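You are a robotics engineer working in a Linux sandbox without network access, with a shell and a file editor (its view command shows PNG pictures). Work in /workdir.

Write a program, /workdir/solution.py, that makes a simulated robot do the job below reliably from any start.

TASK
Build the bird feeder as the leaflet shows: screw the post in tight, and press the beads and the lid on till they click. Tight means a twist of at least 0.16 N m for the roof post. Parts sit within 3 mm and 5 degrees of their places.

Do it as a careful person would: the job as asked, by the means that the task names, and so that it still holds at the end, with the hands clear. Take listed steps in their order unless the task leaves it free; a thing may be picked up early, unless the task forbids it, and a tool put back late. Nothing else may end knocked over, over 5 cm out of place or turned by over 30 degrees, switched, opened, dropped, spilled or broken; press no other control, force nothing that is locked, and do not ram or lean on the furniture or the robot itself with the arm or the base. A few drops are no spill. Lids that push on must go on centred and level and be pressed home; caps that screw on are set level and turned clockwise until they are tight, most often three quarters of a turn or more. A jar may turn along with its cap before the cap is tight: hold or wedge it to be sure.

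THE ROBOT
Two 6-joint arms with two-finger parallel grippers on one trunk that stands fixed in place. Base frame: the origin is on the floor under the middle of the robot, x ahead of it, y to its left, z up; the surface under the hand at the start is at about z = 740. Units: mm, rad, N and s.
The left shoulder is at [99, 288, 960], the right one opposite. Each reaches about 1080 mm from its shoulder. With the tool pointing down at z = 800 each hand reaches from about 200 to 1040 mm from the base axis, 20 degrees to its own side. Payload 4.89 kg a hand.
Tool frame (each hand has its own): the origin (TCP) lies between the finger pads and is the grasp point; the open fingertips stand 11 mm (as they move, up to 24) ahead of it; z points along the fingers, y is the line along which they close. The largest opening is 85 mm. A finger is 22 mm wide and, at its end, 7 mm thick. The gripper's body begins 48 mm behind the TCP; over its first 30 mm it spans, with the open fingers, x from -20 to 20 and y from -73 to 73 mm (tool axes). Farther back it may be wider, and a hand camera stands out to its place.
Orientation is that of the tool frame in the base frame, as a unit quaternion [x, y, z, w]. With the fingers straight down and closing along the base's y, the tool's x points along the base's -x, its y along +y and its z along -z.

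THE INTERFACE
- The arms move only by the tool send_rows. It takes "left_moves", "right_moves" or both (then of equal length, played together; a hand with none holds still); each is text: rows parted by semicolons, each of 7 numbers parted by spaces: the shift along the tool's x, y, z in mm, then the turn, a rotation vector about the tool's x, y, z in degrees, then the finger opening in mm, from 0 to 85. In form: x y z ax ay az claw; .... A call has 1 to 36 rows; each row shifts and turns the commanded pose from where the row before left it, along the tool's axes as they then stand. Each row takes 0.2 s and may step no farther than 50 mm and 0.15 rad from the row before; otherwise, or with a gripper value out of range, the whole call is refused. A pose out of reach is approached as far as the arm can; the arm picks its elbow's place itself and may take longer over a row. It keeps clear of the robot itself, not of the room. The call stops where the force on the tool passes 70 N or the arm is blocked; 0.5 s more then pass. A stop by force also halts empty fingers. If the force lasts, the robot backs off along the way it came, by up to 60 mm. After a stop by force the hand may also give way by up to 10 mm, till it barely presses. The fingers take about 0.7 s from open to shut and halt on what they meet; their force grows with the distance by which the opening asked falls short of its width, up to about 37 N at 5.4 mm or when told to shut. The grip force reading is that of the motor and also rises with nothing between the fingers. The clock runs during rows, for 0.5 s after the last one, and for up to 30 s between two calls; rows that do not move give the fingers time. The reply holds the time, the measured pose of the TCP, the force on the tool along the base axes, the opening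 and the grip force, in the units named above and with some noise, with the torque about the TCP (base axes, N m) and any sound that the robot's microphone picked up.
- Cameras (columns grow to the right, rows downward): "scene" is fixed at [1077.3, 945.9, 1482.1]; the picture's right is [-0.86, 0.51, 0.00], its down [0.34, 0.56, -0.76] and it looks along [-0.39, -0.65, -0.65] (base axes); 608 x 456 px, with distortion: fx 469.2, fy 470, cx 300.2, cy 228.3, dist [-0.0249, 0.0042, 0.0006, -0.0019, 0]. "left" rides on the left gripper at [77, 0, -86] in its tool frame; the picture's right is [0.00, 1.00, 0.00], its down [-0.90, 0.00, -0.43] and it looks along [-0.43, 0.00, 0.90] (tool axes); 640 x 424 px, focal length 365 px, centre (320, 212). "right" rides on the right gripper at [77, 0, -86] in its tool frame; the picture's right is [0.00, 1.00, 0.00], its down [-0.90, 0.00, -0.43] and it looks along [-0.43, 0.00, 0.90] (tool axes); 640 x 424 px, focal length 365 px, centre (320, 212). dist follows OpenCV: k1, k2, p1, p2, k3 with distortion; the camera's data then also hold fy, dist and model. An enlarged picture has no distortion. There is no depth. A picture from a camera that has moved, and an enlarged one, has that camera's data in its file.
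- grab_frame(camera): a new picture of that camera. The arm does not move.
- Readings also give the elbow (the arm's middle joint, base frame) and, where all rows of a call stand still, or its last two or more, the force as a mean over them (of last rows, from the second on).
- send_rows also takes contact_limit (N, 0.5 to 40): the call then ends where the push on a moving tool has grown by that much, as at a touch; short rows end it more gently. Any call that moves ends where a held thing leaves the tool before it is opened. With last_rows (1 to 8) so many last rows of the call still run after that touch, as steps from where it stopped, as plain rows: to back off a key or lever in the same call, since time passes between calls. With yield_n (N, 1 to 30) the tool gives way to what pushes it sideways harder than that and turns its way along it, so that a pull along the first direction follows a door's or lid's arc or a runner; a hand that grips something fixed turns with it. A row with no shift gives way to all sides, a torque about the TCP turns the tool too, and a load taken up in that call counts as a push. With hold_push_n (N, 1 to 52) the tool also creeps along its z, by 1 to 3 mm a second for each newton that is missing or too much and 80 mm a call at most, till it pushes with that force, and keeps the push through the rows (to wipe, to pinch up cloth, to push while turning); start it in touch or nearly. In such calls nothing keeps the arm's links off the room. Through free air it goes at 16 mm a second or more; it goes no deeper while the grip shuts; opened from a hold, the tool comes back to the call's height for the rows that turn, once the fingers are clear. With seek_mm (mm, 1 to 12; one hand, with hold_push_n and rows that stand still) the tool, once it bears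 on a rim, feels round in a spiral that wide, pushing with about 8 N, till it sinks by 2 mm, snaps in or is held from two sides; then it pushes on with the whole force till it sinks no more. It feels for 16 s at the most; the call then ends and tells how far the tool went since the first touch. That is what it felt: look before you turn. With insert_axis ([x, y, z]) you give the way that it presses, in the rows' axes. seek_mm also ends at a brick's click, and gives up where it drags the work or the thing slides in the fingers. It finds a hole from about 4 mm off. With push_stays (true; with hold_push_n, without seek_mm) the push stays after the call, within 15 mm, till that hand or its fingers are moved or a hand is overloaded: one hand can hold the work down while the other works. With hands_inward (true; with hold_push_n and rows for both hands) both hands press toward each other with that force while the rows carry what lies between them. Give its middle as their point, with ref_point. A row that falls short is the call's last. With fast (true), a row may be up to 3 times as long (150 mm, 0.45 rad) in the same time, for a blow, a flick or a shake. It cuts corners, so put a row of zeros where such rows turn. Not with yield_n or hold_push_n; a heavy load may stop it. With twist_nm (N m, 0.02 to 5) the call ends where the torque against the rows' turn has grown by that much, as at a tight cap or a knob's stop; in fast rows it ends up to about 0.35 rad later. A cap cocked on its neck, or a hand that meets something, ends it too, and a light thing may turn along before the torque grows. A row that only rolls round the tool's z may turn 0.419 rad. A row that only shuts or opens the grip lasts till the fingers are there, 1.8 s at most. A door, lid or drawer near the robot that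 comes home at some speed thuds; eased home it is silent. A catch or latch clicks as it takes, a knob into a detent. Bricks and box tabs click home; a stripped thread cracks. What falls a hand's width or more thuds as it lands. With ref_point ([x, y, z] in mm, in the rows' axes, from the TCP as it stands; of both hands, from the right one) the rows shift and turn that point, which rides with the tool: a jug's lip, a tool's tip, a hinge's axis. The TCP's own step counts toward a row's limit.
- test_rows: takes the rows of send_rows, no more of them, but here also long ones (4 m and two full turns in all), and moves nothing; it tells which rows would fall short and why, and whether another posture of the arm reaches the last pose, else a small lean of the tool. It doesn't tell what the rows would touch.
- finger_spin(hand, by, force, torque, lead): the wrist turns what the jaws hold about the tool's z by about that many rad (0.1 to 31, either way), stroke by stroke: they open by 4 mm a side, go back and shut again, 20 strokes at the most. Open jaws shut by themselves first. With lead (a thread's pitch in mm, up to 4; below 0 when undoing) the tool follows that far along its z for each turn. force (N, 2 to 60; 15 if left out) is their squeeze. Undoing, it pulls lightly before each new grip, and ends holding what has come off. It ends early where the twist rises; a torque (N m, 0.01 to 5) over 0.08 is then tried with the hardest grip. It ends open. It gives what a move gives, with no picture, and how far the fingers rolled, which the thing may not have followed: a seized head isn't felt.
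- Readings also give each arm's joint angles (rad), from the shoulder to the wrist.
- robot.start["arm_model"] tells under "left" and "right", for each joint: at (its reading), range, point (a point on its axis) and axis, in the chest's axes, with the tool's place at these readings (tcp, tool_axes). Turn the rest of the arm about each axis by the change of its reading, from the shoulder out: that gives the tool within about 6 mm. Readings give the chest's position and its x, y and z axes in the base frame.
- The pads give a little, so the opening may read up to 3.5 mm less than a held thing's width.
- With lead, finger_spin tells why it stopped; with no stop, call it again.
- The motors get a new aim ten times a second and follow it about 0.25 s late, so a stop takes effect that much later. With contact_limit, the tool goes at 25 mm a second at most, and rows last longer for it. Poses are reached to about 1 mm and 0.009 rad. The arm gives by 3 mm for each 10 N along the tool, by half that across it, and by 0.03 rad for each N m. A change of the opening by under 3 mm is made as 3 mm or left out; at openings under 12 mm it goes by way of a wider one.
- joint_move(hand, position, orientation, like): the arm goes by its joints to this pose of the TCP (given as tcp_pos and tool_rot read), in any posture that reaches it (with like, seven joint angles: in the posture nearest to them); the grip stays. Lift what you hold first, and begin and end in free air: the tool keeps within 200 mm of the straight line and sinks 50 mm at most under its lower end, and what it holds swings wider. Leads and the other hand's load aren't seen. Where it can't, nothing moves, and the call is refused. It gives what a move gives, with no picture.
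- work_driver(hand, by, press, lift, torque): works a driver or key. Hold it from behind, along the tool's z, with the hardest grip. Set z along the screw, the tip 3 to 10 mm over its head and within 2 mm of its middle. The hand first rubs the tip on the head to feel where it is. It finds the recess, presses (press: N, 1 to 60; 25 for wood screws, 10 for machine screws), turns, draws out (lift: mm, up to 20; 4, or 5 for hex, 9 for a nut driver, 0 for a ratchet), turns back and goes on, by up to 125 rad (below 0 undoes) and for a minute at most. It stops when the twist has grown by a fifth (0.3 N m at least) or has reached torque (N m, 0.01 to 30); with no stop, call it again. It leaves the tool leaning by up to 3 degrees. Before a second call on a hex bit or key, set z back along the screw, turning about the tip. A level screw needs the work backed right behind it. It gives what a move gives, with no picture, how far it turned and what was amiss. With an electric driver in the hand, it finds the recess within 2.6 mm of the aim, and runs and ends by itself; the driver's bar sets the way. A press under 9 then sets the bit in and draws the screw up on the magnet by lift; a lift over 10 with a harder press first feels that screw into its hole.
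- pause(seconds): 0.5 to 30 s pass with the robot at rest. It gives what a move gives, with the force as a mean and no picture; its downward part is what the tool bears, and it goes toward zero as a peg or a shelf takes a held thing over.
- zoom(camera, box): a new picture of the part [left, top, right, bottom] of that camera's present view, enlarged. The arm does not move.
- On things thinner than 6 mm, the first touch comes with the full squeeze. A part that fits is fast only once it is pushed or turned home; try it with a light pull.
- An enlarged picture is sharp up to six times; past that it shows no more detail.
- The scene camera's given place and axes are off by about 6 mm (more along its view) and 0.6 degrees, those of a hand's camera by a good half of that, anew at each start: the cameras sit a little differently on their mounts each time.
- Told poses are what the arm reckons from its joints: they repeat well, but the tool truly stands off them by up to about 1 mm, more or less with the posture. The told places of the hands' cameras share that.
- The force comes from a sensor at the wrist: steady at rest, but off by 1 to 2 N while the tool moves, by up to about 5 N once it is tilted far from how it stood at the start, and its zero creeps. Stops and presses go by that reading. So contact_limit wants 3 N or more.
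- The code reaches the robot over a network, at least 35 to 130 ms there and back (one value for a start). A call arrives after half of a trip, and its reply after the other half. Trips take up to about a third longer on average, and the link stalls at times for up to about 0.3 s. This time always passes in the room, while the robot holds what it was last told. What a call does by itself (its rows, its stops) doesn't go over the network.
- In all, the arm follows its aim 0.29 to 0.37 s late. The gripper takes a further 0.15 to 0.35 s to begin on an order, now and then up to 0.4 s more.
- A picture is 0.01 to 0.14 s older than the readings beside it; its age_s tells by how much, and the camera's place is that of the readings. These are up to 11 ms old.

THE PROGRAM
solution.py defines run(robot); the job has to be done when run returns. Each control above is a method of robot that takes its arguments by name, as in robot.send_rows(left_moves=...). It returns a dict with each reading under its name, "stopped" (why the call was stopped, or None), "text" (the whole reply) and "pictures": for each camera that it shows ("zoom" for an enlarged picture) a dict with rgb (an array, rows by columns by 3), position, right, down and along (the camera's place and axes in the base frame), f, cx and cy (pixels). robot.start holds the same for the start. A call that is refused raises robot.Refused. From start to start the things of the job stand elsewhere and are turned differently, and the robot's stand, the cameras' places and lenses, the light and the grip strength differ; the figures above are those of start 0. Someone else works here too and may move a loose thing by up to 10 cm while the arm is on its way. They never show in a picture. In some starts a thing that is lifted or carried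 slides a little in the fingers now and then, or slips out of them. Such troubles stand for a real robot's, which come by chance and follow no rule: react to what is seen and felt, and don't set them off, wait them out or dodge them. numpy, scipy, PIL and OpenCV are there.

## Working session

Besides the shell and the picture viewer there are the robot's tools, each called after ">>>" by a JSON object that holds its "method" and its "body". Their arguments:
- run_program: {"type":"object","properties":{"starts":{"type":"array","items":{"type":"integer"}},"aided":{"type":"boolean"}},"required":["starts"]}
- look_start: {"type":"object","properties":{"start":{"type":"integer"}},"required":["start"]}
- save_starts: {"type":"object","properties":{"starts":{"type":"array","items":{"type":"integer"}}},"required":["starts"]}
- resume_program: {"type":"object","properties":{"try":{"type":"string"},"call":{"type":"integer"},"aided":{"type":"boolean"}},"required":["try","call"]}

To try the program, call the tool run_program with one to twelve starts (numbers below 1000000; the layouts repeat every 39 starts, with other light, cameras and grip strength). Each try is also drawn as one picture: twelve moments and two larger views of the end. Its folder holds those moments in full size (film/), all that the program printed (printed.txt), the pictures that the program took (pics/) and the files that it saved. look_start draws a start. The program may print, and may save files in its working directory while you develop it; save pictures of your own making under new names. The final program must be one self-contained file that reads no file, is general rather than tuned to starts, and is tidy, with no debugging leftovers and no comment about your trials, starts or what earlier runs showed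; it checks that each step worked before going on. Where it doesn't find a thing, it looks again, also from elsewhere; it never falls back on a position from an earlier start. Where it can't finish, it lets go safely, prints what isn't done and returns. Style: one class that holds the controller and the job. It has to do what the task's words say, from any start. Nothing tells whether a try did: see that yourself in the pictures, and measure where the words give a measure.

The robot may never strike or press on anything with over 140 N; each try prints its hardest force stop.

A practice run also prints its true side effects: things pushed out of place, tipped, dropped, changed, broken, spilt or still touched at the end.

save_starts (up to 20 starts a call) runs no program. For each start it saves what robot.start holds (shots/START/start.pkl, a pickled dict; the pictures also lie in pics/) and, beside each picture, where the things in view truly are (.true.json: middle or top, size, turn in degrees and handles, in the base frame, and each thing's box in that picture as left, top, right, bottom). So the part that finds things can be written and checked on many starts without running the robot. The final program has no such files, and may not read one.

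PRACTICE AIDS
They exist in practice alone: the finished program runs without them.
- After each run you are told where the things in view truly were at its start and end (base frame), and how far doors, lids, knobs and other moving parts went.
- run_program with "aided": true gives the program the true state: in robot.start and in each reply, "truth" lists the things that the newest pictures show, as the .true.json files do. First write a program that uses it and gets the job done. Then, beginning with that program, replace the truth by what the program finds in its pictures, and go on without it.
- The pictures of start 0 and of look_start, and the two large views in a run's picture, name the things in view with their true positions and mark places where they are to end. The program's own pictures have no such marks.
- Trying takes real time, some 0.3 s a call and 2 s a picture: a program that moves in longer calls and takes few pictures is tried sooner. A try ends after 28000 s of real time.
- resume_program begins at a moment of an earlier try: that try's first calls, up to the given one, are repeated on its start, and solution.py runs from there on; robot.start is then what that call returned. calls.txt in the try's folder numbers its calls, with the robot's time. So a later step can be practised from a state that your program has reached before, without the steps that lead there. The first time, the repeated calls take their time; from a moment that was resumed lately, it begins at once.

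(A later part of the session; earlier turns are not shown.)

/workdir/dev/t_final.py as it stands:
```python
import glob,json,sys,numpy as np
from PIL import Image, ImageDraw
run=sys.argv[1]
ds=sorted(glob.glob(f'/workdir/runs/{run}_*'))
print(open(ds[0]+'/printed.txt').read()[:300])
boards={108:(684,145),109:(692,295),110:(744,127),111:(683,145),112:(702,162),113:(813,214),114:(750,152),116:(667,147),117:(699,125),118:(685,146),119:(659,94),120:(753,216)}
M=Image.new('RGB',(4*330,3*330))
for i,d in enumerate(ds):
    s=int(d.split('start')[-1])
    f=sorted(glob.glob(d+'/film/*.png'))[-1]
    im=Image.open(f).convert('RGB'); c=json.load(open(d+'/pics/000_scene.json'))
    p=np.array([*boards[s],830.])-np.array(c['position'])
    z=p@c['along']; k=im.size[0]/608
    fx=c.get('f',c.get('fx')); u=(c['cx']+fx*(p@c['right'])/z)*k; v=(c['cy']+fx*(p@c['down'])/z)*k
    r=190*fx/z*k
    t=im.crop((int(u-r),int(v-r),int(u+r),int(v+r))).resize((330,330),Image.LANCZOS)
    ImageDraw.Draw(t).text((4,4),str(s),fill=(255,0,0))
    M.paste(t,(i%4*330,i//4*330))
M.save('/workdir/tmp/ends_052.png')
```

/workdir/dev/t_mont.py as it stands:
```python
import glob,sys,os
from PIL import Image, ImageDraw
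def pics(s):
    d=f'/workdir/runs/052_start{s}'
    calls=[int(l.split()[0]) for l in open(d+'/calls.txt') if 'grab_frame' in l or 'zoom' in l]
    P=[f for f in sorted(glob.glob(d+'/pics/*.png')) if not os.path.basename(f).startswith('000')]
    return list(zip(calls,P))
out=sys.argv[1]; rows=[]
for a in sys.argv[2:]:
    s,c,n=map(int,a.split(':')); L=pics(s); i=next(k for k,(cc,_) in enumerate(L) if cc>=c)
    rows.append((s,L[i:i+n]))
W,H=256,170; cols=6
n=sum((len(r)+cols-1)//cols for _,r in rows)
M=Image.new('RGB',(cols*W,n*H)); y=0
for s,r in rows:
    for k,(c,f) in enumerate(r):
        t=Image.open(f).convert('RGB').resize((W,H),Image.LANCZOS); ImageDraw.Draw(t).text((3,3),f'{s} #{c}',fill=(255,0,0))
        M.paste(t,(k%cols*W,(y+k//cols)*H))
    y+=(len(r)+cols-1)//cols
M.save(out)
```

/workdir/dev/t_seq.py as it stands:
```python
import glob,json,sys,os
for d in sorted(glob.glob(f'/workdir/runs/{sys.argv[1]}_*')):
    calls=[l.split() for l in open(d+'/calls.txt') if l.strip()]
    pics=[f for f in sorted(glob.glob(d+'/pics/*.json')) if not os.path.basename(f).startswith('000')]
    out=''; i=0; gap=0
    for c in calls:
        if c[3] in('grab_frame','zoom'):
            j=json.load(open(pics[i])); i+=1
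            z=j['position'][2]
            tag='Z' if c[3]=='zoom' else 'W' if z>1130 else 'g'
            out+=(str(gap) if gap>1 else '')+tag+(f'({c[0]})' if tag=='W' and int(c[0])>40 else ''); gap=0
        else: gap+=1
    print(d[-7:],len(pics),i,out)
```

View /workdir/tmp/m_a.png

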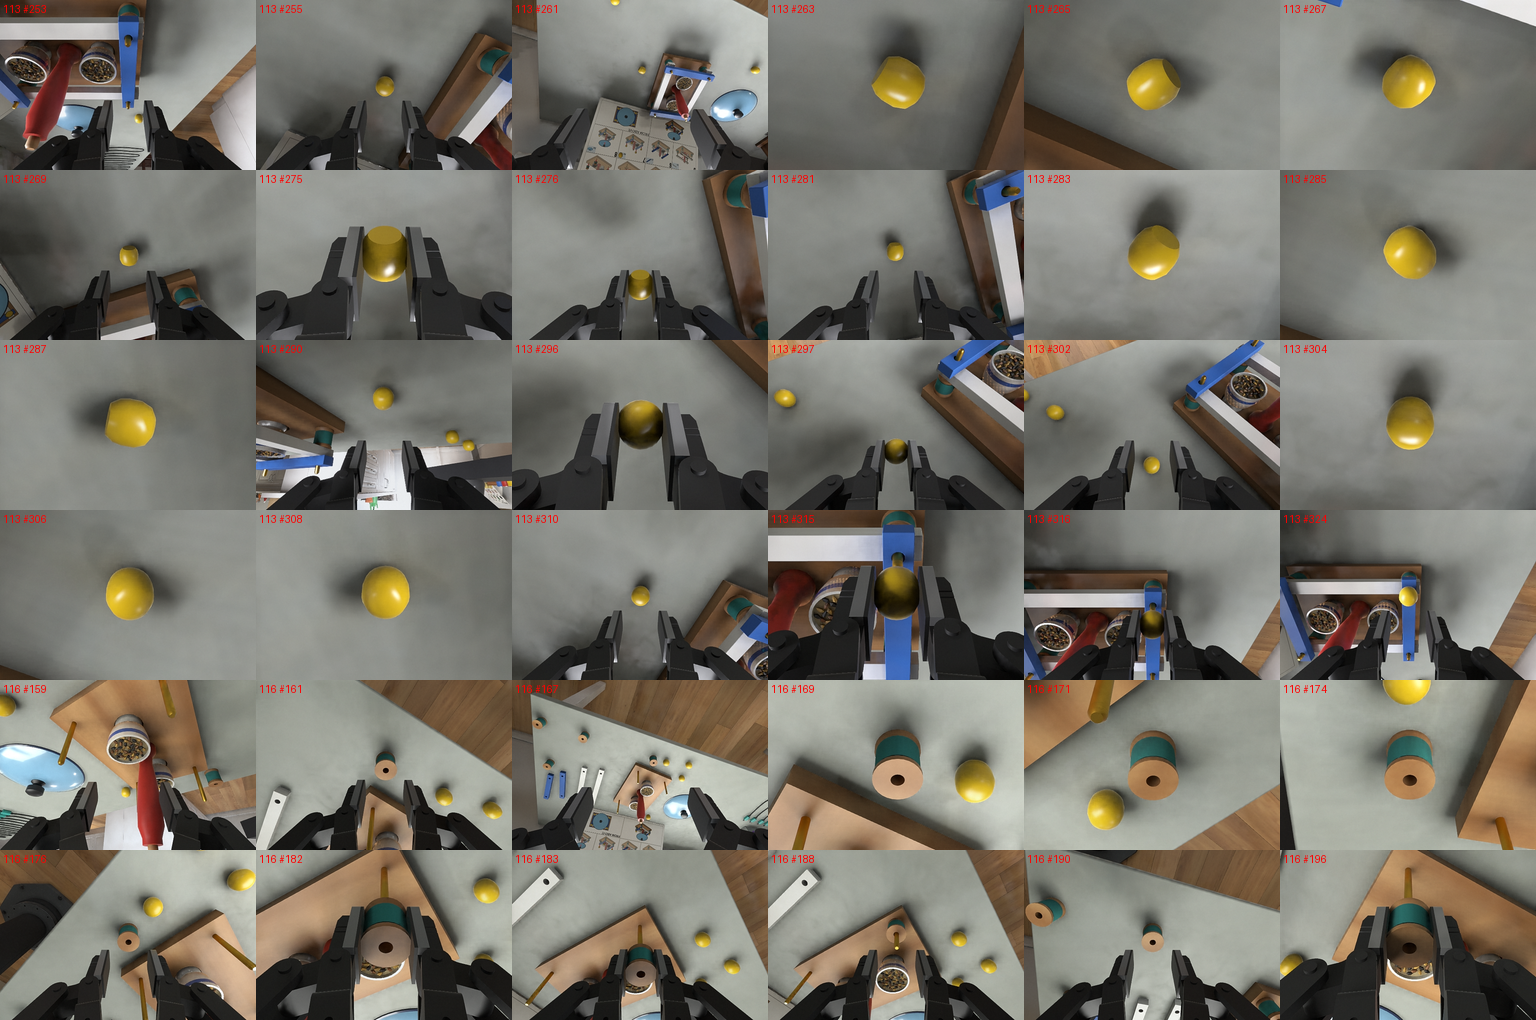

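View /workdir/tmp/m_b.png

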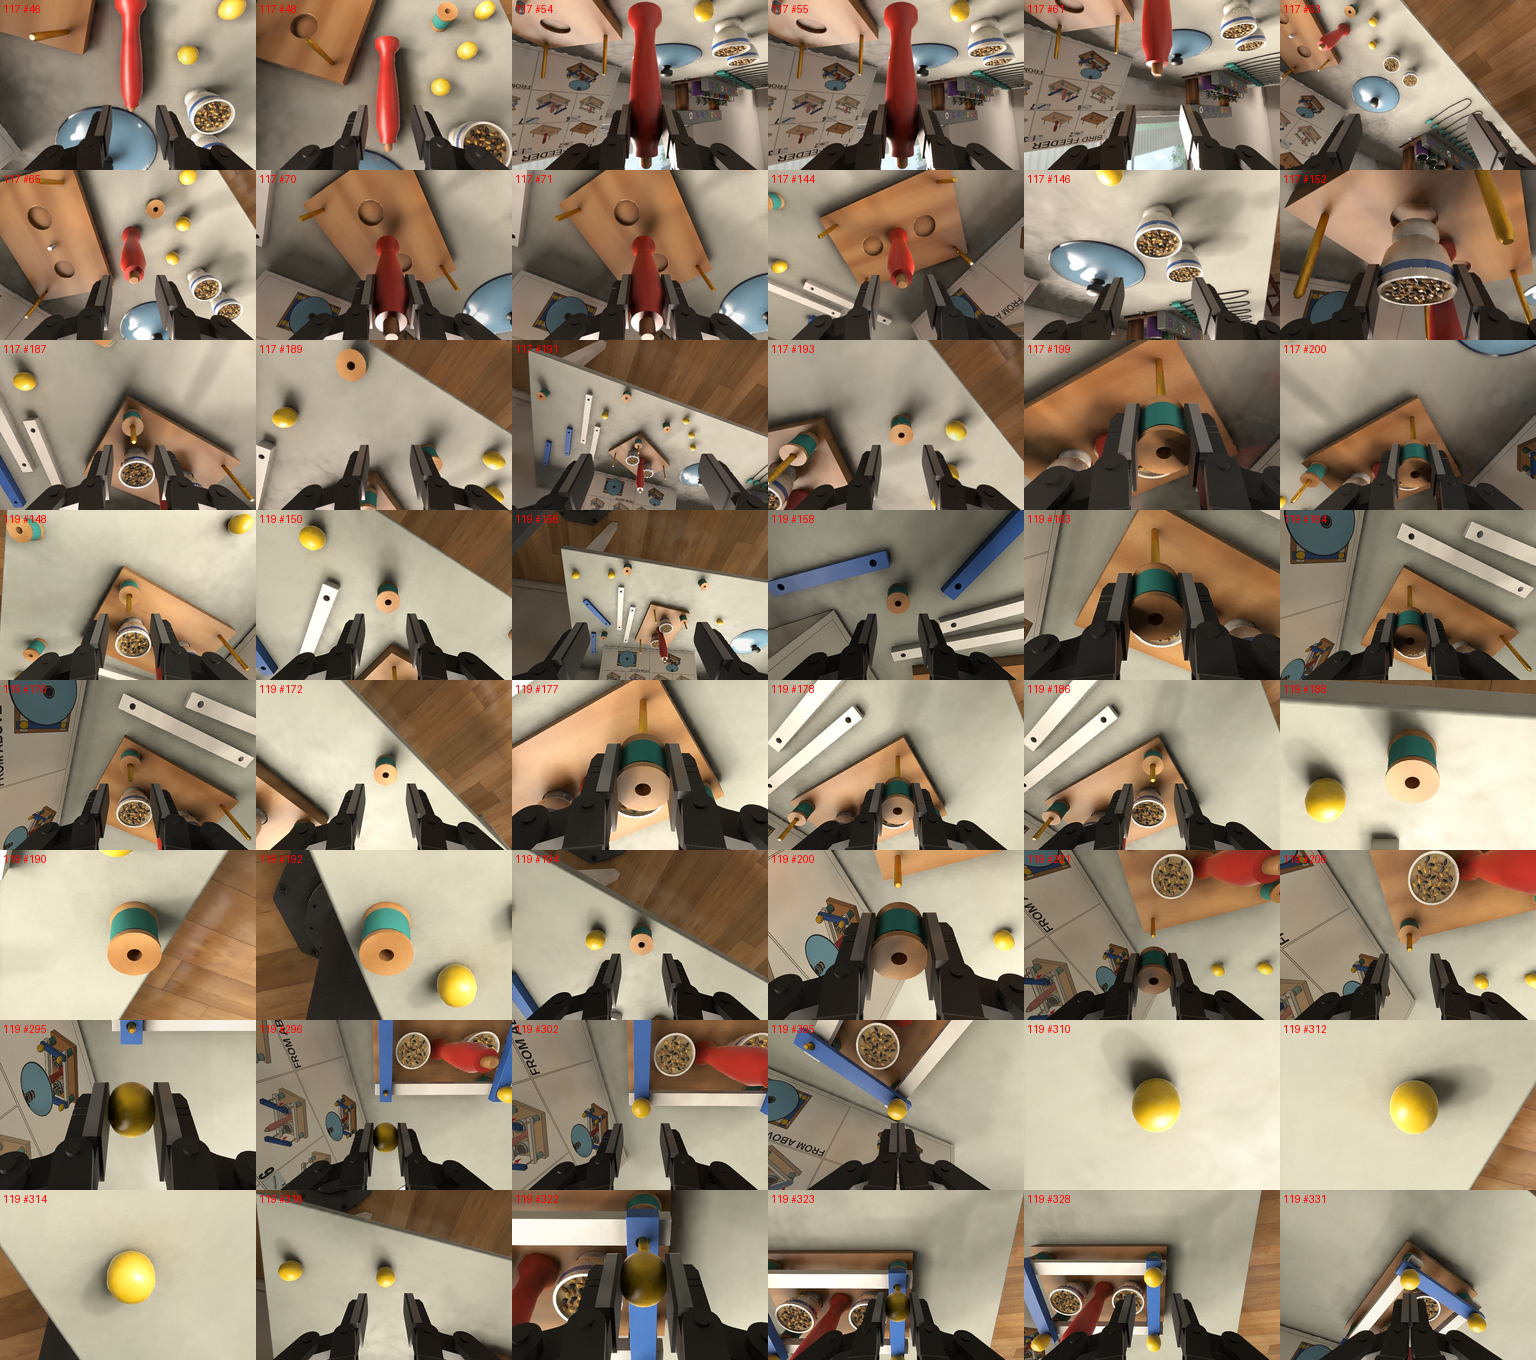

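View /workdir/tmp/m_c.png

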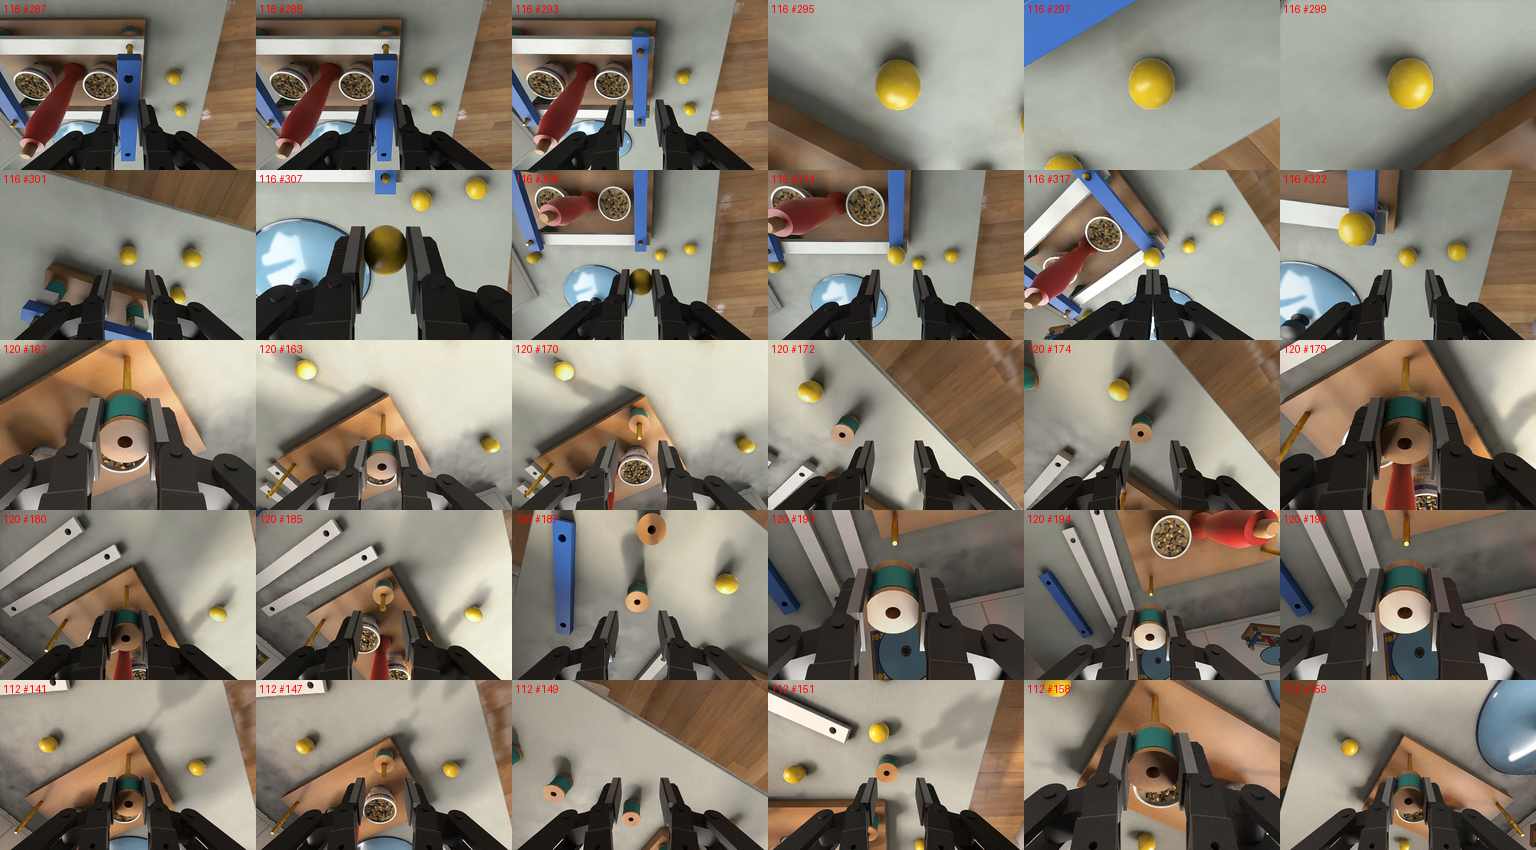

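>>> {"method": "run_program", "body": {"starts": [121,122,123,124,125,126,127,128,129,130,326,132], "aided": false}}

```text
start 121: the program ran to its end; ended at 1026 s after 382 calls; force stops 0; side effects: none; picture: runs/053_start121/film.png
truly, at the start (base frame, mm): feeder board middle [723.0, 134.0, 780.0], turned 122.0 degrees; seed cup middle [728.0, 332.0, 763.0], turned 128.0 degrees; seed cup middle [788.0, 298.0, 763.0], turned 44.0 degrees; thread spool middle [479.0, 134.0, 754.0], turned -21.0 degrees; thread spool middle [378.0, 119.0, 754.0], turned -66.0 degrees; thread spool middle [492.0, 3.0, 754.0], turned -36.0 degrees; thread spool middle [416.0, 74.0, 754.0], turned 169.0 degrees; long rail middle [621.0, 29.0, 746.0], turned -36.0 degrees; long rail middle [579.0, -17.0, 746.0], turned -44.0 degrees; short rail middle [386.0, 0.0, 746.0], turned 108.0 degrees; short rail middle [491.0, -146.0, 746.0], turned -12.0 degrees; roof post middle [866.0, 531.0, 754.0], turned -11.0 degrees; wooden bead middle [613.0, 255.0, 751.0], turned -9.0 degrees; wooden bead middle [834.0, 267.0, 751.0], turned -24.0 degrees; wooden bead middle [786.0, 446.0, 751.0], turned -17.0 degrees; wooden bead middle [855.0, 179.0, 751.0], turned -137.0 degrees
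truly, at the end (base frame, mm): feeder board middle [724.0, 134.0, 780.0], turned 122.0 degrees; seed cup middle [749.0, 93.0, 774.0], turned -141.0 degrees; seed cup middle [699.0, 173.0, 774.0], turned 46.0 degrees; thread spool middle [632.0, 177.0, 772.0], turned -3.0 degrees; thread spool middle [816.0, 91.0, 772.0], turned -18.0 degrees; thread spool middle [723.0, 33.0, 772.0], turned -5.0 degrees; thread spool middle [725.0, 235.0, 772.0], turned -112.0 degrees; long rail middle [678.0, 105.0, 792.0], turned -58.0 degrees; long rail middle [771.0, 162.0, 792.0], turned -58.0 degrees; short rail middle [679.0, 206.0, 804.0], turned -148.0 degrees; short rail middle [769.0, 62.0, 804.0], turned 32.0 degrees; roof post middle [724.0, 134.0, 826.0], turned 151.0 degrees; wooden bead middle [632.0, 177.0, 821.0], turned 52.0 degrees; wooden bead middle [726.0, 235.0, 821.0], turned 9.0 degrees; wooden bead middle [723.0, 33.0, 821.0], turned 1.0 degrees; wooden bead middle [816.0, 91.0, 821.0], turned -90.0 degrees
The bird feeder is built.

start 122: the program ran to its end; ended at 996 s after 378 calls; force stops 0; side effects: none; picture: runs/053_start122/film.png
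truly, at the start (base frame, mm): feeder board middle [695.0, 213.0, 780.0], turned -133.0 degrees; seed cup middle [836.0, 552.0, 763.0], turned -127.0 degrees; seed cup middle [775.0, 506.0, 763.0], turned 121.0 degrees; thread spool middle [563.0, 246.0, 754.0], turned -35.0 degrees; thread spool middle [731.0, 89.0, 754.0], turned 68.0 degrees; thread spool middle [547.0, -84.0, 754.0], turned 142.0 degrees; thread spool middle [301.0, 80.0, 754.0], turned -125.0 degrees; long rail middle [524.0, 129.0, 746.0], turned 128.0 degrees; long rail middle [548.0, 39.0, 746.0], turned -45.0 degrees; short rail middle [640.0, -152.0, 746.0], turned 173.0 degrees; short rail middle [408.0, 61.0, 746.0], turned -37.0 degrees; roof post middle [641.0, 462.0, 754.0], turned -179.0 degrees; wooden bead middle [585.0, 374.0, 751.0], turned -96.0 degrees; wooden bead middle [506.0, 276.0, 751.0], turned 89.0 degrees; wooden bead middle [591.0, 313.0, 751.0], turned -70.0 degrees; wooden bead middle [388.0, 228.0, 751.0], turned 151.0 degrees
truly, at the end (base frame, mm): feeder board middle [695.0, 211.0, 780.0], turned -133.0 degrees; seed cup middle [726.0, 244.0, 774.0], turned 114.0 degrees; seed cup middle [664.0, 177.0, 774.0], turned 123.0 degrees; thread spool middle [596.0, 186.0, 772.0], turned -34.0 degrees; thread spool middle [793.0, 236.0, 772.0], turned 144.0 degrees; thread spool middle [712.0, 310.0, 772.0], turned -168.0 degrees; long rail middle [654.0, 248.0, 792.0], turned -133.0 degrees; long rail middle [735.0, 174.0, 792.0], turned 47.0 degrees; short rail middle [753.0, 273.0, 804.0], turned 137.0 degrees; short rail middle [636.0, 149.0, 804.0], turned -43.0 degrees; roof post middle [695.0, 211.0, 826.0], turned 151.0 degrees; wooden bead middle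 [712.0, 310.0, 821.0], turned -153.0 degrees; wooden bead middle [677.0, 111.0, 821.0], turned 46.0 degrees; wooden bead middle [596.0, 186.0, 821.0], turned -114.0 degrees; wooden bead middle [793.0, 235.0, 821.0], turned 122.0 degrees; pot lid middle [695.0, 211.0, 907.0], turned 126.0 degrees
The bird feeder is built.

start 123: the program ran to its end; ended at 962 s after 368 calls; force stops 0; side effects: none; picture: runs/053_start123/film.png
truly, at the start (base frame, mm): feeder board middle [718.0, 180.0, 780.0], turned -135.0 degrees; seed cup middle [721.0, 479.0, 763.0], turned -138.0 degrees; seed cup middle [847.0, 555.0, 763.0], turned 175.0 degrees; thread spool middle [666.0, 302.0, 754.0], turned -51.0 degrees; thread spool middle [554.0, -2.0, 754.0], turned -136.0 degrees; thread spool middle [412.0, -47.0, 754.0], turned 129.0 degrees; thread spool middle [464.0, -5.0, 754.0], turned -108.0 degrees; long rail middle [759.0, 52.0, 746.0], turned 51.0 degrees; long rail middle [366.0, 108.0, 746.0], turned -126.0 degrees; short rail middle [557.0, -95.0, 746.0], turned 125.0 degrees; short rail middle [518.0, 123.0, 746.0], turned 85.0 degrees; roof post middle [829.0, 305.0, 754.0], turned -156.0 degrees; wooden bead middle [923.0, 168.0, 751.0], turned 80.0 degrees; wooden bead middle [542.0, 255.0, 751.0], turned 80.0 degrees; wooden bead middle [590.0, 302.0, 751.0], turned 53.0 degrees; wooden bead middle [630.0, 5.0, 751.0], turned -5.0 degrees
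truly, at the end (base frame, mm): feeder board middle [719.0, 181.0, 780.0], turned -135.0 degrees; seed cup middle [686.0, 149.0, 774.0], turned -139.0 degrees; seed cup middle [751.0, 214.0, 774.0], turned 55.0 degrees; thread spool middle [620.0, 160.0, 772.0], turned -67.0 degrees; thread spool middle [697.0, 83.0, 772.0], turned -174.0 degrees; thread spool middle [741.0, 280.0, 772.0], turned 70.0 degrees; thread spool middle [818.0, 202.0, 772.0], turned -97.0 degrees; long rail middle [758.0, 143.0, 792.0], turned 45.0 degrees; long rail middle [680.0, 221.0, 792.0], turned -135.0 degrees; short rail middle [779.0, 242.0, 804.0], turned 135.0 degrees; short rail middle [658.0, 121.0, 804.0], turned 135.0 degrees; roof post middle [719.0, 181.0, 826.0], turned 147.0 degrees; wooden bead middle [818.0, 202.0, 821.0], turned 80.0 degrees; wooden bead middle [740.0, 280.0, 821.0], turned 34.0 degrees; wooden bead middle [620.0, 161.0, 821.0], turned 8.0 degrees; wooden bead middle [697.0, 82.0, 821.0], turned -21.0 degrees
The bird feeder is built.

start 124: the program ran to its end; ended at 1017 s after 405 calls; force stops 0; side effects: none; picture: runs/053_start124/film.png
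truly, at the start (base frame, mm): feeder board middle [666.0, 149.0, 780.0], turned -26.0 degrees; seed cup middle [689.0, 385.0, 763.0], turned -154.0 degrees; seed cup middle [895.0, 519.0, 763.0], turned 88.0 degrees; thread spool middle [515.0, 85.0, 754.0], turned -118.0 degrees; thread spool middle [313.0, -1.0, 754.0], turned -106.0 degrees; thread spool middle [452.0, 12.0, 754.0], turned -38.0 degrees; thread spool middle [428.0, 79.0, 754.0], turned 72.0 degrees; long rail middle [651.0, -38.0, 746.0], turned -52.0 degrees; long rail middle [614.0, -85.0, 746.0], turned -47.0 degrees; short rail middle [522.0, -118.0, 746.0], turned 135.0 degrees; short rail middle [400.0, -77.0, 746.0], turned -63.0 degrees; roof post middle [580.0, 311.0, 807.0], turned -164.0 degrees; wooden bead middle [758.0, 345.0, 751.0], turned 109.0 degrees; wooden bead middle [470.0, 198.0, 751.0], turned 84.0 degrees; wooden bead middle [402.0, 129.0, 751.0], turned 53.0 degrees; wooden bead middle [475.0, 125.0, 751.0], turned 48.0 degrees
truly, at the end (base frame, mm): feeder board middle [668.0, 149.0, 780.0], turned -26.0 degrees; seed cup middle [626.0, 169.0, 774.0], turned -164.0 degrees; seed cup middle [709.0, 129.0, 774.0], turned -162.0 degrees; thread spool middle [567.0, 136.0, 772.0], turned -76.0 degrees; thread spool middle [768.0, 162.0, 772.0], turned -20.0 degrees; thread spool middle [720.0, 62.0, 772.0], turned 86.0 degrees; thread spool middle [615.0, 236.0, 772.0], turned 18.0 degrees; long rail middle [643.0, 100.0, 792.0], turned -26.0 degrees; long rail middle [691.0, 199.0, 792.0], turned -25.0 degrees; short rail middle [591.0, 185.0, 804.0], turned -116.0 degrees; short rail middle [744.0, 112.0, 804.0], turned 65.0 degrees; roof post middle [668.0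, 149.0, 826.0], turned -167.0 degrees; wooden bead middle [768.0, 162.0, 821.0], turned 174.0 degrees; wooden bead middle [615.0, 236.0, 821.0], turned 165.0 degrees; wooden bead middle [720.0, 63.0, 821.0], turned 147.0 degrees; wooden bead middle [567.0, 137.0, 821.0], turned 127.0 degrees
The bird feeder is built.

start 125: the program ran to its end; ended at 956 s after 364 calls; force stops 0; side effects: none; picture: runs/053_start125/film.png
truly, at the start (base frame, mm): feeder board middle [695.0, 133.0, 780.0], turned -132.0 degrees; seed cup middle [767.0, 392.0, 763.0], turned -82.0 degrees; seed cup middle [841.0, 510.0, 763.0], turned -33.0 degrees; thread spool middle [695.0, 368.0, 754.0], turned 21.0 degrees; thread spool middle [357.0, 56.0, 754.0], turned 173.0 degrees; thread spool middle [459.0, 197.0, 754.0], turned 20.0 degrees; thread spool middle [395.0, 106.0, 754.0], turned -91.0 degrees; long rail middle [407.0, 22.0, 746.0], turned -131.0 degrees; long rail middle [575.0, -45.0, 746.0], turned -49.0 degrees; short rail middle [537.0, -72.0, 746.0], turned -41.0 degrees; short rail middle [508.0, -112.0, 746.0], turned -43.0 degrees; roof post middle [541.0, 166.0, 807.0], turned 135.0 degrees; wooden bead middle [840.0, 98.0, 751.0], turned 42.0 degrees; wooden bead middle [594.0, 191.0, 751.0], turned 151.0 degrees; wooden bead middle [591.0, 280.0, 751.0], turned 102.0 degrees; wooden bead middle [653.0, -18.0, 751.0], turned 48.0 degrees
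truly, at the end (base frame, mm): feeder board middle [696.0, 134.0, 780.0], turned -132.0 degrees; seed cup middle [728.0, 169.0, 774.0], turned 161.0 degrees; seed cup middle [666.0, 99.0, 774.0], turned -30.0 degrees; thread spool middle [712.0, 234.0, 772.0], turned -66.0 degrees; thread spool middle [794.0, 160.0, 772.0], turned 176.0 degrees; thread spool middle [599.0, 107.0, 772.0], turned 22.0 degrees; thread spool middle [680.0, 34.0, 772.0], turned -107.0 degrees; long rail middle [656.0, 171.0, 792.0], turned -132.0 degrees; long rail middle [737.0, 97.0, 792.0], turned 48.0 degrees; short rail middle [639.0, 71.0, 804.0], turned -42.0 degrees; short rail middle [753.0, 197.0, 804.0], turned -42.0 degrees; roof post middle [696.0, 134.0, 826.0], turned 143.0 degrees; wooden bead middle [794.0, 160.0, 821.0], turned 15.0 degrees; wooden bead middle [599.0, 107.0, 821.0], turned 155.0 degrees; wooden bead middle [712.0, 234.0, 821.0], turned 61.0 degrees; wooden bead middle [681.0, 34.0, 821.0], turned -39.0 degrees
The bird feeder is built.

start 126: the program ran to its end; ended at 984 s after 367 calls; force stops 0; side effects: none; picture: runs/053_start126/film.png
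truly, at the start (base frame, mm): feeder board middle [719.0, 154.0, 780.0], turned 52.0 degrees; seed cup middle [968.0, 452.0, 763.0], turned -80.0 degrees; seed cup middle [809.0, 535.0, 763.0], turned -20.0 degrees; thread spool middle [343.0, -19.0, 754.0], turned 37.0 degrees; thread spool middle [460.0, 182.0, 754.0], turned -56.0 degrees; thread spool middle [648.0, 249.0, 754.0], turned 46.0 degrees; thread spool middle [400.0, 91.0, 754.0], turned 176.0 degrees; long rail middle [539.0, 53.0, 746.0], turned 137.0 degrees; long rail middle [574.0, -58.0, 746.0], turned -47.0 degrees; short rail middle [523.0, -74.0, 746.0], turned -53.0 degrees; short rail middle [590.0, -233.0, 746.0], turned -14.0 degrees; roof post middle [582.0, 256.0, 807.0], turned -50.0 degrees; wooden bead middle [546.0, 105.0, 751.0], turned -44.0 degrees; wooden bead middle [791.0, 456.0, 751.0], turned -83.0 degrees; wooden bead middle [758.0, 404.0, 751.0], turned -150.0 degrees; wooden bead middle [380.0, 11.0, 751.0], turned 38.0 degrees
truly, at the end (base frame, mm): feeder board middle [719.0, 154.0, 780.0], turned 52.0 degrees; seed cup middle [690.0, 117.0, 774.0], turned -13.0 degrees; thread spool middle [728.0, 255.0, 772.0], turned -109.0 degrees; thread spool middle [622.0, 121.0, 772.0], turned 59.0 degrees; thread spool middle [709.0, 52.0, 772.0], turned 150.0 degrees; long rail middle [675.0, 188.0, 792.0], turned -128.0 degrees; long rail middle [762.0, 121.0, 792.0], turned 52.0 degrees; short rail middle [666.0, 87.0, 804.0], turned -38.0 degrees; short rail middle [771.0, 221.0, 804.0], turned -38.0 degrees; roof post middle [719.0, 154.0, 826.0], turned -52.0 degrees; wooden bead middle [623.0, 121.0, 821.0], turned -67.0 degrees; wooden bead middle [728.0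, 254.0, 821.0], turned 157.0 degrees; wooden bead middle [709.0, 53.0, 821.0], turned 29.0 degrees; pot lid middle [719.0, 154.0, 907.0], turned -143.0 degrees
The bird feeder is built.

start 127: the program ran to its end; ended at 969 s after 366 calls; force stops 0; side effects: none; picture: runs/053_start127/film.png
truly, at the start (base frame, mm): feeder board middle [653.0, 178.0, 780.0], turned 49.0 degrees; seed cup middle [713.0, 389.0, 763.0], turned 51.0 degrees; seed cup middle [903.0, 476.0, 763.0], turned 163.0 degrees; thread spool middle [409.0, -46.0, 754.0], turned -2.0 degrees; thread spool middle [464.0, 34.0, 754.0], turned 81.0 degrees; thread spool middle [502.0, 195.0, 754.0], turned -102.0 degrees; thread spool middle [317.0, 36.0, 754.0], turned -174.0 degrees; long rail middle [794.0, 112.0, 746.0], turned -154.0 degrees; long rail middle [649.0, -58.0, 746.0], turned -29.0 degrees; short rail middle [559.0, -146.0, 746.0], turned 138.0 degrees; short rail middle [513.0, 3.0, 746.0], turned 41.0 degrees; roof post middle [806.0, 487.0, 754.0], turned -48.0 degrees; wooden bead middle [499.0, 95.0, 751.0], turned -49.0 degrees; wooden bead middle [609.0, 358.0, 751.0], turned 126.0 degrees; wooden bead middle [833.0, 254.0, 751.0], turned 173.0 degrees; wooden bead middle [566.0, 268.0, 751.0], turned 16.0 degrees
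truly, at the end (base frame, mm): feeder board middle [654.0, 178.0, 780.0], turned 49.0 degrees; seed cup middle [684.0, 214.0, 774.0], turned -65.0 degrees; seed cup middle [624.0, 143.0, 774.0], turned 168.0 degrees; thread spool middle [751.0, 207.0, 772.0], turned 17.0 degrees; thread spool middle [640.0, 78.0, 772.0], turned 58.0 degrees; thread spool middle [557.0, 150.0, 772.0], turned -98.0 degrees; thread spool middle [667.0, 278.0, 772.0], turned 161.0 degrees; long rail middle [696.0, 143.0, 792.0], turned -131.0 degrees; long rail middle [612.0, 215.0, 792.0], turned 49.0 degrees; short rail middle [710.0, 243.0, 804.0], turned 139.0 degrees; short rail middle [598.0, 113.0, 804.0], turned -41.0 degrees; roof post middle [654.0, 178.0, 826.0], turned 153.0 degrees; wooden bead middle [556.0, 150.0, 821.0], turned -91.0 degrees; wooden bead middle [751.0, 207.0, 821.0], turned 70.0 degrees; wooden bead middle [640.0, 78.0, 821.0], turned 132.0 degrees; wooden bead middle [667.0, 279.0, 821.0], turned -10.0 degrees
The bird feeder is built.

start 128: the program ran to its end; ended at 1007 s after 374 calls; force stops 0; side effects: none; picture: runs/053_start128/film.png
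truly, at the start (base frame, mm): feeder board middle [675.0, 161.0, 780.0], turned 17.0 degrees; seed cup middle [717.0, 431.0, 763.0], turned -119.0 degrees; seed cup middle [914.0, 189.0, 763.0], turned 125.0 degrees; thread spool middle [442.0, 71.0, 754.0], turned 73.0 degrees; thread spool middle [387.0, 46.0, 754.0], turned 168.0 degrees; thread spool middle [320.0, 54.0, 754.0], turned -42.0 degrees; thread spool middle [501.0, -207.0, 754.0], turned -110.0 degrees; long rail middle [571.0, 37.0, 746.0], turned -42.0 degrees; long rail middle [552.0, -37.0, 746.0], turned -39.0 degrees; short rail middle [530.0, -92.0, 746.0], turned -45.0 degrees; short rail middle [501.0, -131.0, 746.0], turned -41.0 degrees; roof post middle [792.0, 324.0, 754.0], turned 19.0 degrees; wooden bead middle [573.0, 299.0, 751.0], turned -132.0 degrees; wooden bead middle [813.0, 460.0, 751.0], turned 22.0 degrees; wooden bead middle [378.0, 142.0, 751.0], turned 49.0 degrees; wooden bead middle [339.0, -11.0, 751.0], turned -59.0 degrees
truly, at the end (base frame, mm): feeder board middle [675.0, 159.0, 780.0], turned 17.0 degrees; seed cup middle [719.0, 172.0, 774.0], turned 95.0 degrees; seed cup middle [631.0, 146.0, 774.0], turned 112.0 degrees; thread spool middle [578.0, 188.0, 772.0], turned 44.0 degrees; thread spool middle [609.0, 82.0, 772.0], turned -81.0 degrees; thread spool middle [773.0, 131.0, 772.0], turned -72.0 degrees; thread spool middle [741.0, 237.0, 772.0], turned -169.0 degrees; long rail middle [692.0, 107.0, 792.0], turned 17.0 degrees; long rail middle [660.0, 212.0, 792.0], turned 16.0 degrees; short rail middle [594.0, 135.0, 804.0], turned -73.0 degrees; short rail middle [757.0, 184.0, 804.0], turned -74.0 degrees; roof post middle [675.0,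 159.0, 826.0], turned 155.0 degrees; wooden bead middle [578.0, 187.0, 821.0], turned 155.0 degrees; wooden bead middle [741.0, 237.0, 821.0], turned -66.0 degrees; wooden bead middle [610.0, 82.0, 821.0], turned 5.0 degrees; wooden bead middle [773.0, 131.0, 821.0], turned -91.0 degrees
The bird feeder is built.

start 129: the program ran to its end; ended at 1050 s after 392 calls; force stops 0; side effects: none; picture: runs/053_start129/film.png
truly, at the start (base frame, mm): feeder board middle [682.0, 145.0, 780.0], turned -135.0 degrees; seed cup middle [738.0, 318.0, 763.0], turned 60.0 degrees; seed cup middle [681.0, 429.0, 763.0], turned -10.0 degrees; thread spool middle [610.0, -92.0, 754.0], turned 39.0 degrees; thread spool middle [588.0, 268.0, 754.0], turned -77.0 degrees; thread spool middle [383.0, 136.0, 754.0], turned -178.0 degrees; thread spool middle [517.0, 101.0, 754.0], turned -49.0 degrees; long rail middle [724.0, -1.0, 746.0], turned 58.0 degrees; long rail middle [519.0, 32.0, 746.0], turned -45.0 degrees; short rail middle [534.0, -94.0, 746.0], turned -49.0 degrees; short rail middle [482.0, -173.0, 746.0], turned -45.0 degrees; roof post middle [872.0, 133.0, 754.0], turned -57.0 degrees; wooden bead middle [631.0, 307.0, 751.0], turned -124.0 degrees; wooden bead middle [767.0, 499.0, 751.0], turned -112.0 degrees; wooden bead middle [558.0, 183.0, 751.0], turned -134.0 degrees; wooden bead middle [457.0, -30.0, 751.0], turned -149.0 degrees
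truly, at the end (base frame, mm): feeder board middle [683.0, 146.0, 780.0], turned -135.0 degrees; seed cup middle [651.0, 113.0, 774.0], turned -10.0 degrees; thread spool middle [583.0, 125.0, 772.0], turned -82.0 degrees; thread spool middle [704.0, 245.0, 772.0], turned 127.0 degrees; thread spool middle [662.0, 47.0, 772.0], turned -126.0 degrees; long rail middle [722.0, 108.0, 792.0], turned 45.0 degrees; long rail middle [644.0, 186.0, 792.0], turned 45.0 degrees; short rail middle [623.0, 86.0, 804.0], turned -45.0 degrees; short rail middle [743.0, 207.0, 804.0], turned -45.0 degrees; roof post middle [683.0, 146.0, 826.0], turned 147.0 degrees; wooden bead middle [704.0, 245.0, 821.0], turned -169.0 degrees; wooden bead middle [782.0, 167.0, 821.0], turned -172.0 degrees; wooden bead middle [584.0, 125.0, 821.0], turned -134.0 degrees; wooden bead middle [662.0, 47.0, 821.0], turned -158.0 degrees; pot lid middle [683.0, 146.0, 907.0], turned 15.0 degrees
The bird feeder is built.

start 130: the program ran to its end; ended at 1027 s after 380 calls; force stops 0; side effects: none; picture: runs/053_start130/film.png
truly, at the start (base frame, mm): feeder board middle [662.0, 190.0, 780.0], turned -133.0 degrees; seed cup middle [767.0, 390.0, 763.0], turned -36.0 degrees; seed cup middle [844.0, 549.0, 763.0], turned 2.0 degrees; thread spool middle [550.0, 299.0, 754.0], turned -33.0 degrees; thread spool middle [305.0, 74.0, 754.0], turned -78.0 degrees; thread spool middle [459.0, 158.0, 754.0], turned -41.0 degrees; thread spool middle [451.0, -18.0, 754.0], turned -6.0 degrees; long rail middle [587.0, 78.0, 746.0], turned -45.0 degrees; long rail middle [792.0, 134.0, 746.0], turned 44.0 degrees; short rail middle [424.0, 120.0, 746.0], turned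 -53.0 degrees; short rail middle [542.0, -14.0, 746.0], turned -45.0 degrees; roof post middle [685.0, 504.0, 752.0], turned 63.0 degrees; wooden bead middle [765.0, 571.0, 751.0], turned -100.0 degrees; wooden bead middle [630.0, 325.0, 751.0], turned 174.0 degrees; wooden bead middle [572.0, 36.0, 751.0], turned 9.0 degrees; wooden bead middle [595.0, 418.0, 751.0], turned -74.0 degrees
truly, at the end (base frame, mm): feeder board middle [723.0, 218.0, 780.0], turned -133.0 degrees; seed cup middle [691.0, 184.0, 774.0], turned -50.0 degrees; seed cup middle [755.0, 251.0, 774.0], turned -116.0 degrees; thread spool middle [624.0, 194.0, 772.0], turned -45.0 degrees; thread spool middle [741.0, 317.0, 772.0], turned -121.0 degrees; thread spool middle [822.0, 242.0, 772.0], turned -6.0 degrees; long rail middle [683.0, 255.0, 792.0], turned 47.0 degrees; long rail middle [763.0, 180.0, 792.0], turned 46.0 degrees; short rail middle [781.0, 279.0, 804.0], turned -43.0 degrees; short rail middle [664.0, 156.0, 804.0], turned -44.0 degrees; roof post middle [723.0, 218.0, 826.0], turned 117.0 degrees; wooden bead middle [821.0, 242.0, 821.0], turned -173.0 degrees; wooden bead middle [742.0, 317.0, 821.0], turned 130.0 degrees; wooden bead middle [704.0, 118.0, 821.0], turned -5.0 degrees; wooden bead middle [625.0, 194.0, 821.0], turned -133.0 degrees; pot lid middle [723.0, 218.0, 908.0], turned -84.0 degrees
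The bird feeder is built.

start 326: the program ran to its end; ended at 1168 s after 448 calls; force stops 0; side effects: none; picture: runs/053_start326/film.png
truly, at the start (base frame, mm): feeder board middle [894.0, -122.0, 780.0], turned -82.0 degrees; seed cup middle [648.0, -12.0, 763.0], turned -177.0 degrees; seed cup middle [695.0, 81.0, 763.0], turned -58.0 degrees; thread spool middle [741.0, -206.0, 754.0], turned -47.0 degrees; thread spool middle [887.0, -462.0, 754.0], turned 120.0 degrees; thread spool middle [740.0, -137.0, 754.0], turned 98.0 degrees; thread spool middle [823.0, -447.0, 754.0], turned 89.0 degrees; long rail middle [661.0, -314.0, 746.0], turned 91.0 degrees; long rail middle [908.0, -338.0, 746.0], turned -7.0 degrees; short rail middle [942.0, -398.0, 746.0], turned -4.0 degrees; short rail middle [988.0, -475.0, 746.0], turned -27.0 degrees; roof post middle [742.0, 190.0, 754.0], turned 63.0 degrees; wooden bead middle [783.0, 294.0, 751.0], turned 73.0 degrees; wooden bead middle [734.0, -338.0, 751.0], turned 24.0 degrees; wooden bead middle [769.0, -422.0, 751.0], turned 31.0 degrees; wooden bead middle [688.0, -160.0, 751.0], turned 154.0 degrees
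truly, at the end (base frame, mm): feeder board middle [856.0, -139.0, 780.0], turned -83.0 degrees; seed cup middle [862.0, -185.0, 774.0], turned -141.0 degrees; seed cup middle [851.0, -93.0, 774.0], turned -142.0 degrees; thread spool middle [791.0, -61.0, 772.0], turned -70.0 degrees; thread spool middle [900.0, -48.0, 772.0], turned 172.0 degrees; thread spool middle [812.0, -230.0, 772.0], turned 120.0 degrees; long rail middle [910.0, -132.0, 792.0], turned 97.0 degrees; long rail middle [802.0, -145.0, 792.0], turned 97.0 degrees; short rail middle [866.0, -223.0, 804.0], turned 7.0 degrees; short rail middle [845.0, -54.0, 804.0], turned 7.0 degrees; roof post middle [856.0, -139.0, 826.0], turned 173.0 degrees; wooden bead middle [900.0, -47.0, 821.0], turned 29.0 degrees; wooden bead middle [791.0, -61.0, 821.0], turned 30.0 degrees; wooden bead middle [921.0, -216.0, 821.0], turned 54.0 degrees; wooden bead middle [812.0, -230.0, 821.0], turned 147.0 degrees; pot lid middle [856.0, -139.0, 908.0], turned -113.0 degrees
The bird feeder is built.

start 132: the program ran to its end; ended at 956 s after 362 calls; force stops 0; side effects: none; picture: runs/053_start132/film.png
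truly, at the start (base frame, mm): feeder board middle [788.0, 256.0, 780.0], turned -34.0 degrees; seed cup middle [885.0, 511.0, 763.0], turned 119.0 degrees; seed cup middle [956.0, 599.0, 763.0], turned 132.0 degrees; thread spool middle [638.0, 166.0, 754.0], turned -104.0 degrees; thread spool middle [529.0, -2.0, 754.0], turned -180.0 degrees; thread spool middle [547.0, -76.0, 754.0], turned -51.0 degrees; thread spool middle [392.0, 53.0, 754.0], turned 154.0 degrees; long rail middle [631.0, 78.0, 746.0], turned -46.0 degrees; long rail middle [704.0, -49.0, 746.0], turned -45.0 degrees; short rail middle [563.0, 84.0, 746.0], turned 130.0 degrees; short rail middle [634.0, -56.0, 746.0], turned -51.0 degrees; roof post middle [739.0, 434.0, 807.0], turned 130.0 degrees; wooden bead middle [824.0, 426.0, 751.0], turned 131.0 degrees; wooden bead middle [683.0, 140.0, 751.0], turned -72.0 degrees; wooden bead middle [436.0, 25.0, 751.0], turned -172.0 degrees; wooden bead middle [423.0, 122.0, 751.0], turned -13.0 degrees
truly, at the end (base frame, mm): feeder board middle [741.0, 218.0, 780.0], turned -33.0 degrees; seed cup middle [703.0, 243.0, 774.0], turned 100.0 degrees; seed cup middle [781.0, 194.0, 774.0], turned -126.0 degrees; thread spool middle [641.0, 219.0, 772.0], turned -131.0 degrees; thread spool middle [783.0, 125.0, 772.0], turned -72.0 degrees; thread spool middle [843.0, 217.0, 772.0], turned 20.0 degrees; thread spool middle [700.0, 311.0, 772.0], turned 91.0 degrees; long rail middle [711.0, 172.0, 792.0], turned -33.0 degrees; long rail middle [772.0, 264.0, 792.0], turned -33.0 degrees; short rail middle [671.0, 264.0, 804.0], turned -123.0 degrees; short rail middle [813.0, 171.0, 804.0], turned 57.0 degrees; roof post middle [741.0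, 218.0, 826.0], turned 121.0 degrees; wooden bead middle [700.0, 311.0, 821.0], turned 171.0 degrees; wooden bead middle [640.0, 218.0, 821.0], turned -75.0 degrees; wooden bead middle [843.0, 218.0, 821.0], turned -86.0 degrees; pot lid middle [741.0, 218.0, 907.0], turned -144.0 degrees
The bird feeder is built.
```

```bash
cd /workdir && python3 dev/t_seq.py 053 && sed -i "s#^boards=.*#boards={121:(724,134),122:(695,211),123:(719,181),124:(668,149),125:(696,134),126:(719,154),127:(654,178),128:(675,159),129:(683,146),130:(723,218),326:(856,-139),132:(741,218)}#; s#ends_052#ends_053#" dev/t_final.py && python3 dev/t_final.py 053 && sed -i 's#052_start#053_start#' dev/t_mont.py && python3 dev/t_mont.py tmp/m_a.png 130:0:30 132:0:24
```

```text
tart121 88 88 2WWWWWWWWWggggggg5gg4gg5gg59gg4Zg4gg5Zg4gg4Zg7gg5Zg7gg5Zg4gg5Zg6gg4gg7gg5gg5gg5gg7gg5gg5gg4Zg5g2g4g4Zg6g2g7g4Zg5g2g6g5Zg8g2g5g5gg7g2g
tart122 91 91 2WWWWWWWWWWWggggggg5gg4gW(51)g5gg55gg5Zg7gg5Zg4gg4Zg4gg4Zg4gg5Zg5gg5Zg6gg5gg5gg5gg6gg5gg4gg5gg4gg4Zg4g2g7g4Zg5g2g4g5Zg7g2g5g5Zg7g2g7g5gg5g2g
tart123 86 86 2WWWWWWWggggggg5gg4gg5gg56gg5Zg4gg5Zg7gg4Zg6gg4Zg5gg5Zg4gg5Zg7gg4gg6gg5gg4gg4gg4gg5gg4gg5Zg5g2g7g5Zg4g2g7g4Zg4g2g4g4Zg8g2g4g5gg6g2g
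tart124 84 84 2WWWWWWWWggggggWg5gg85gg5Zg8gg5Zg7gg4Zg7gg5Zg6gg5Zg4gg5Zg5gg4gg5gg5gg5gg5gg7gg6gg7gg4Zg6g2g6g5Zg7g2g5g4Zg5g2g6g5Zg5g2g7g5gg9g2g
tart125 82 82 2WWWWWWWggggggg4gg60gg5Zg4gg5Zg5gg5Zg6gg4Zg7gg5Zg5gg5Zg4gg5gg4gg4gg7gg4gg6gg5gg7gg4Zg5g2g7g4Zg7g2g7g5Zg4g2g4g4Zg5g2g4g6gg7g2g
tart126 82 82 2WWWWWWWggggggg4gg65gg5Zg4gg5Zg7gg4Zg7gg5Zg5gg5Zg5gg5Zg7gg5gg4gg5gg7gg5gg4gg5gg4gg4Zg4g2g7g4Zg4g2g7g4Zg7g2g4g5Zg4g2g5g5gg8g2g
tart127 85 85 2WWWWWWgggggg2g5gg4gg4gg55gg5Zg4gg5Zg4gg4Zg4gg4Zg4gg5Zg5gg5Zg4gg4gg7gg5gg7gg5gg5gg5gg4gg4Zg4g2g4g4Zg7g2g5g5Zg7g2g5g5Zg5g2g7g5gg9g2g
tart128 87 87 2WWWWWWWWggggggg5gg4gg5gg53gg5Zg5gg6Zg4gg4Zg4gg5Zg4gg5Zg7gg6Zg7gg4gg4gg5gg7gg5gg4gg5gg4gg4Zg5g2g7g5Zg5g2g7g5Zg5g2g7g5Zg8g2g4g5gg5g2g
tart129 93 93 2WWWWWWWWWgggggg2g5gg6gg4gg56gg5Zg6gg5Zg4gg4Zg5gg4Zg4gg5Zg5gg5Zg8gg6W(212)gggg4gg4gg5gg6gg5gg4gg5gg5gg4Zg4g2g7g4Zg6g2g4g5Zg8g2g4g5Zg4g2g4g6gg8g2g
tart130 90 90 2WWWWWWWgggWggggggg5gg4gg5gg56gg5Zg7gg5Zg4gg4Zg7gg4Zg4gg5Zg4gg5Zg7gg4gg4gg5gg6gg5gg4gg6gg4gg4Zg6g2g4g4Zg4g2g7g5Zg7g2g7g5Zg6g2g4g6gg6g2g
tart132 82 82 2WWWWggWggggggg4gg55gg5Zg4gg5Zg5gg4Zg7gg5Zg7gg5Zg4gg5Zg7gg4gg5gg5gg4gg5gg6gg5gg5gg4Zg7g2g5g4Zg4g2g7g5Zg7g2g4g5Zg6g2g7g5gg9g2g
tart326 96 96 2W2WWWWggggggWg4gg7gg5gg6gg4gg100gg5Zg6gg5Zg6gg4Zg7gg4Zg4gg5Zg4gg5Zg8gg5gg5ggggggg5gg5gg5gg4gg5gg5gg5gg4Zg5g2g4g5Zg4g2g6g4Zg4g2g7g5Zg6g2g5g5gg7g2g
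The bird feeder is built.
```

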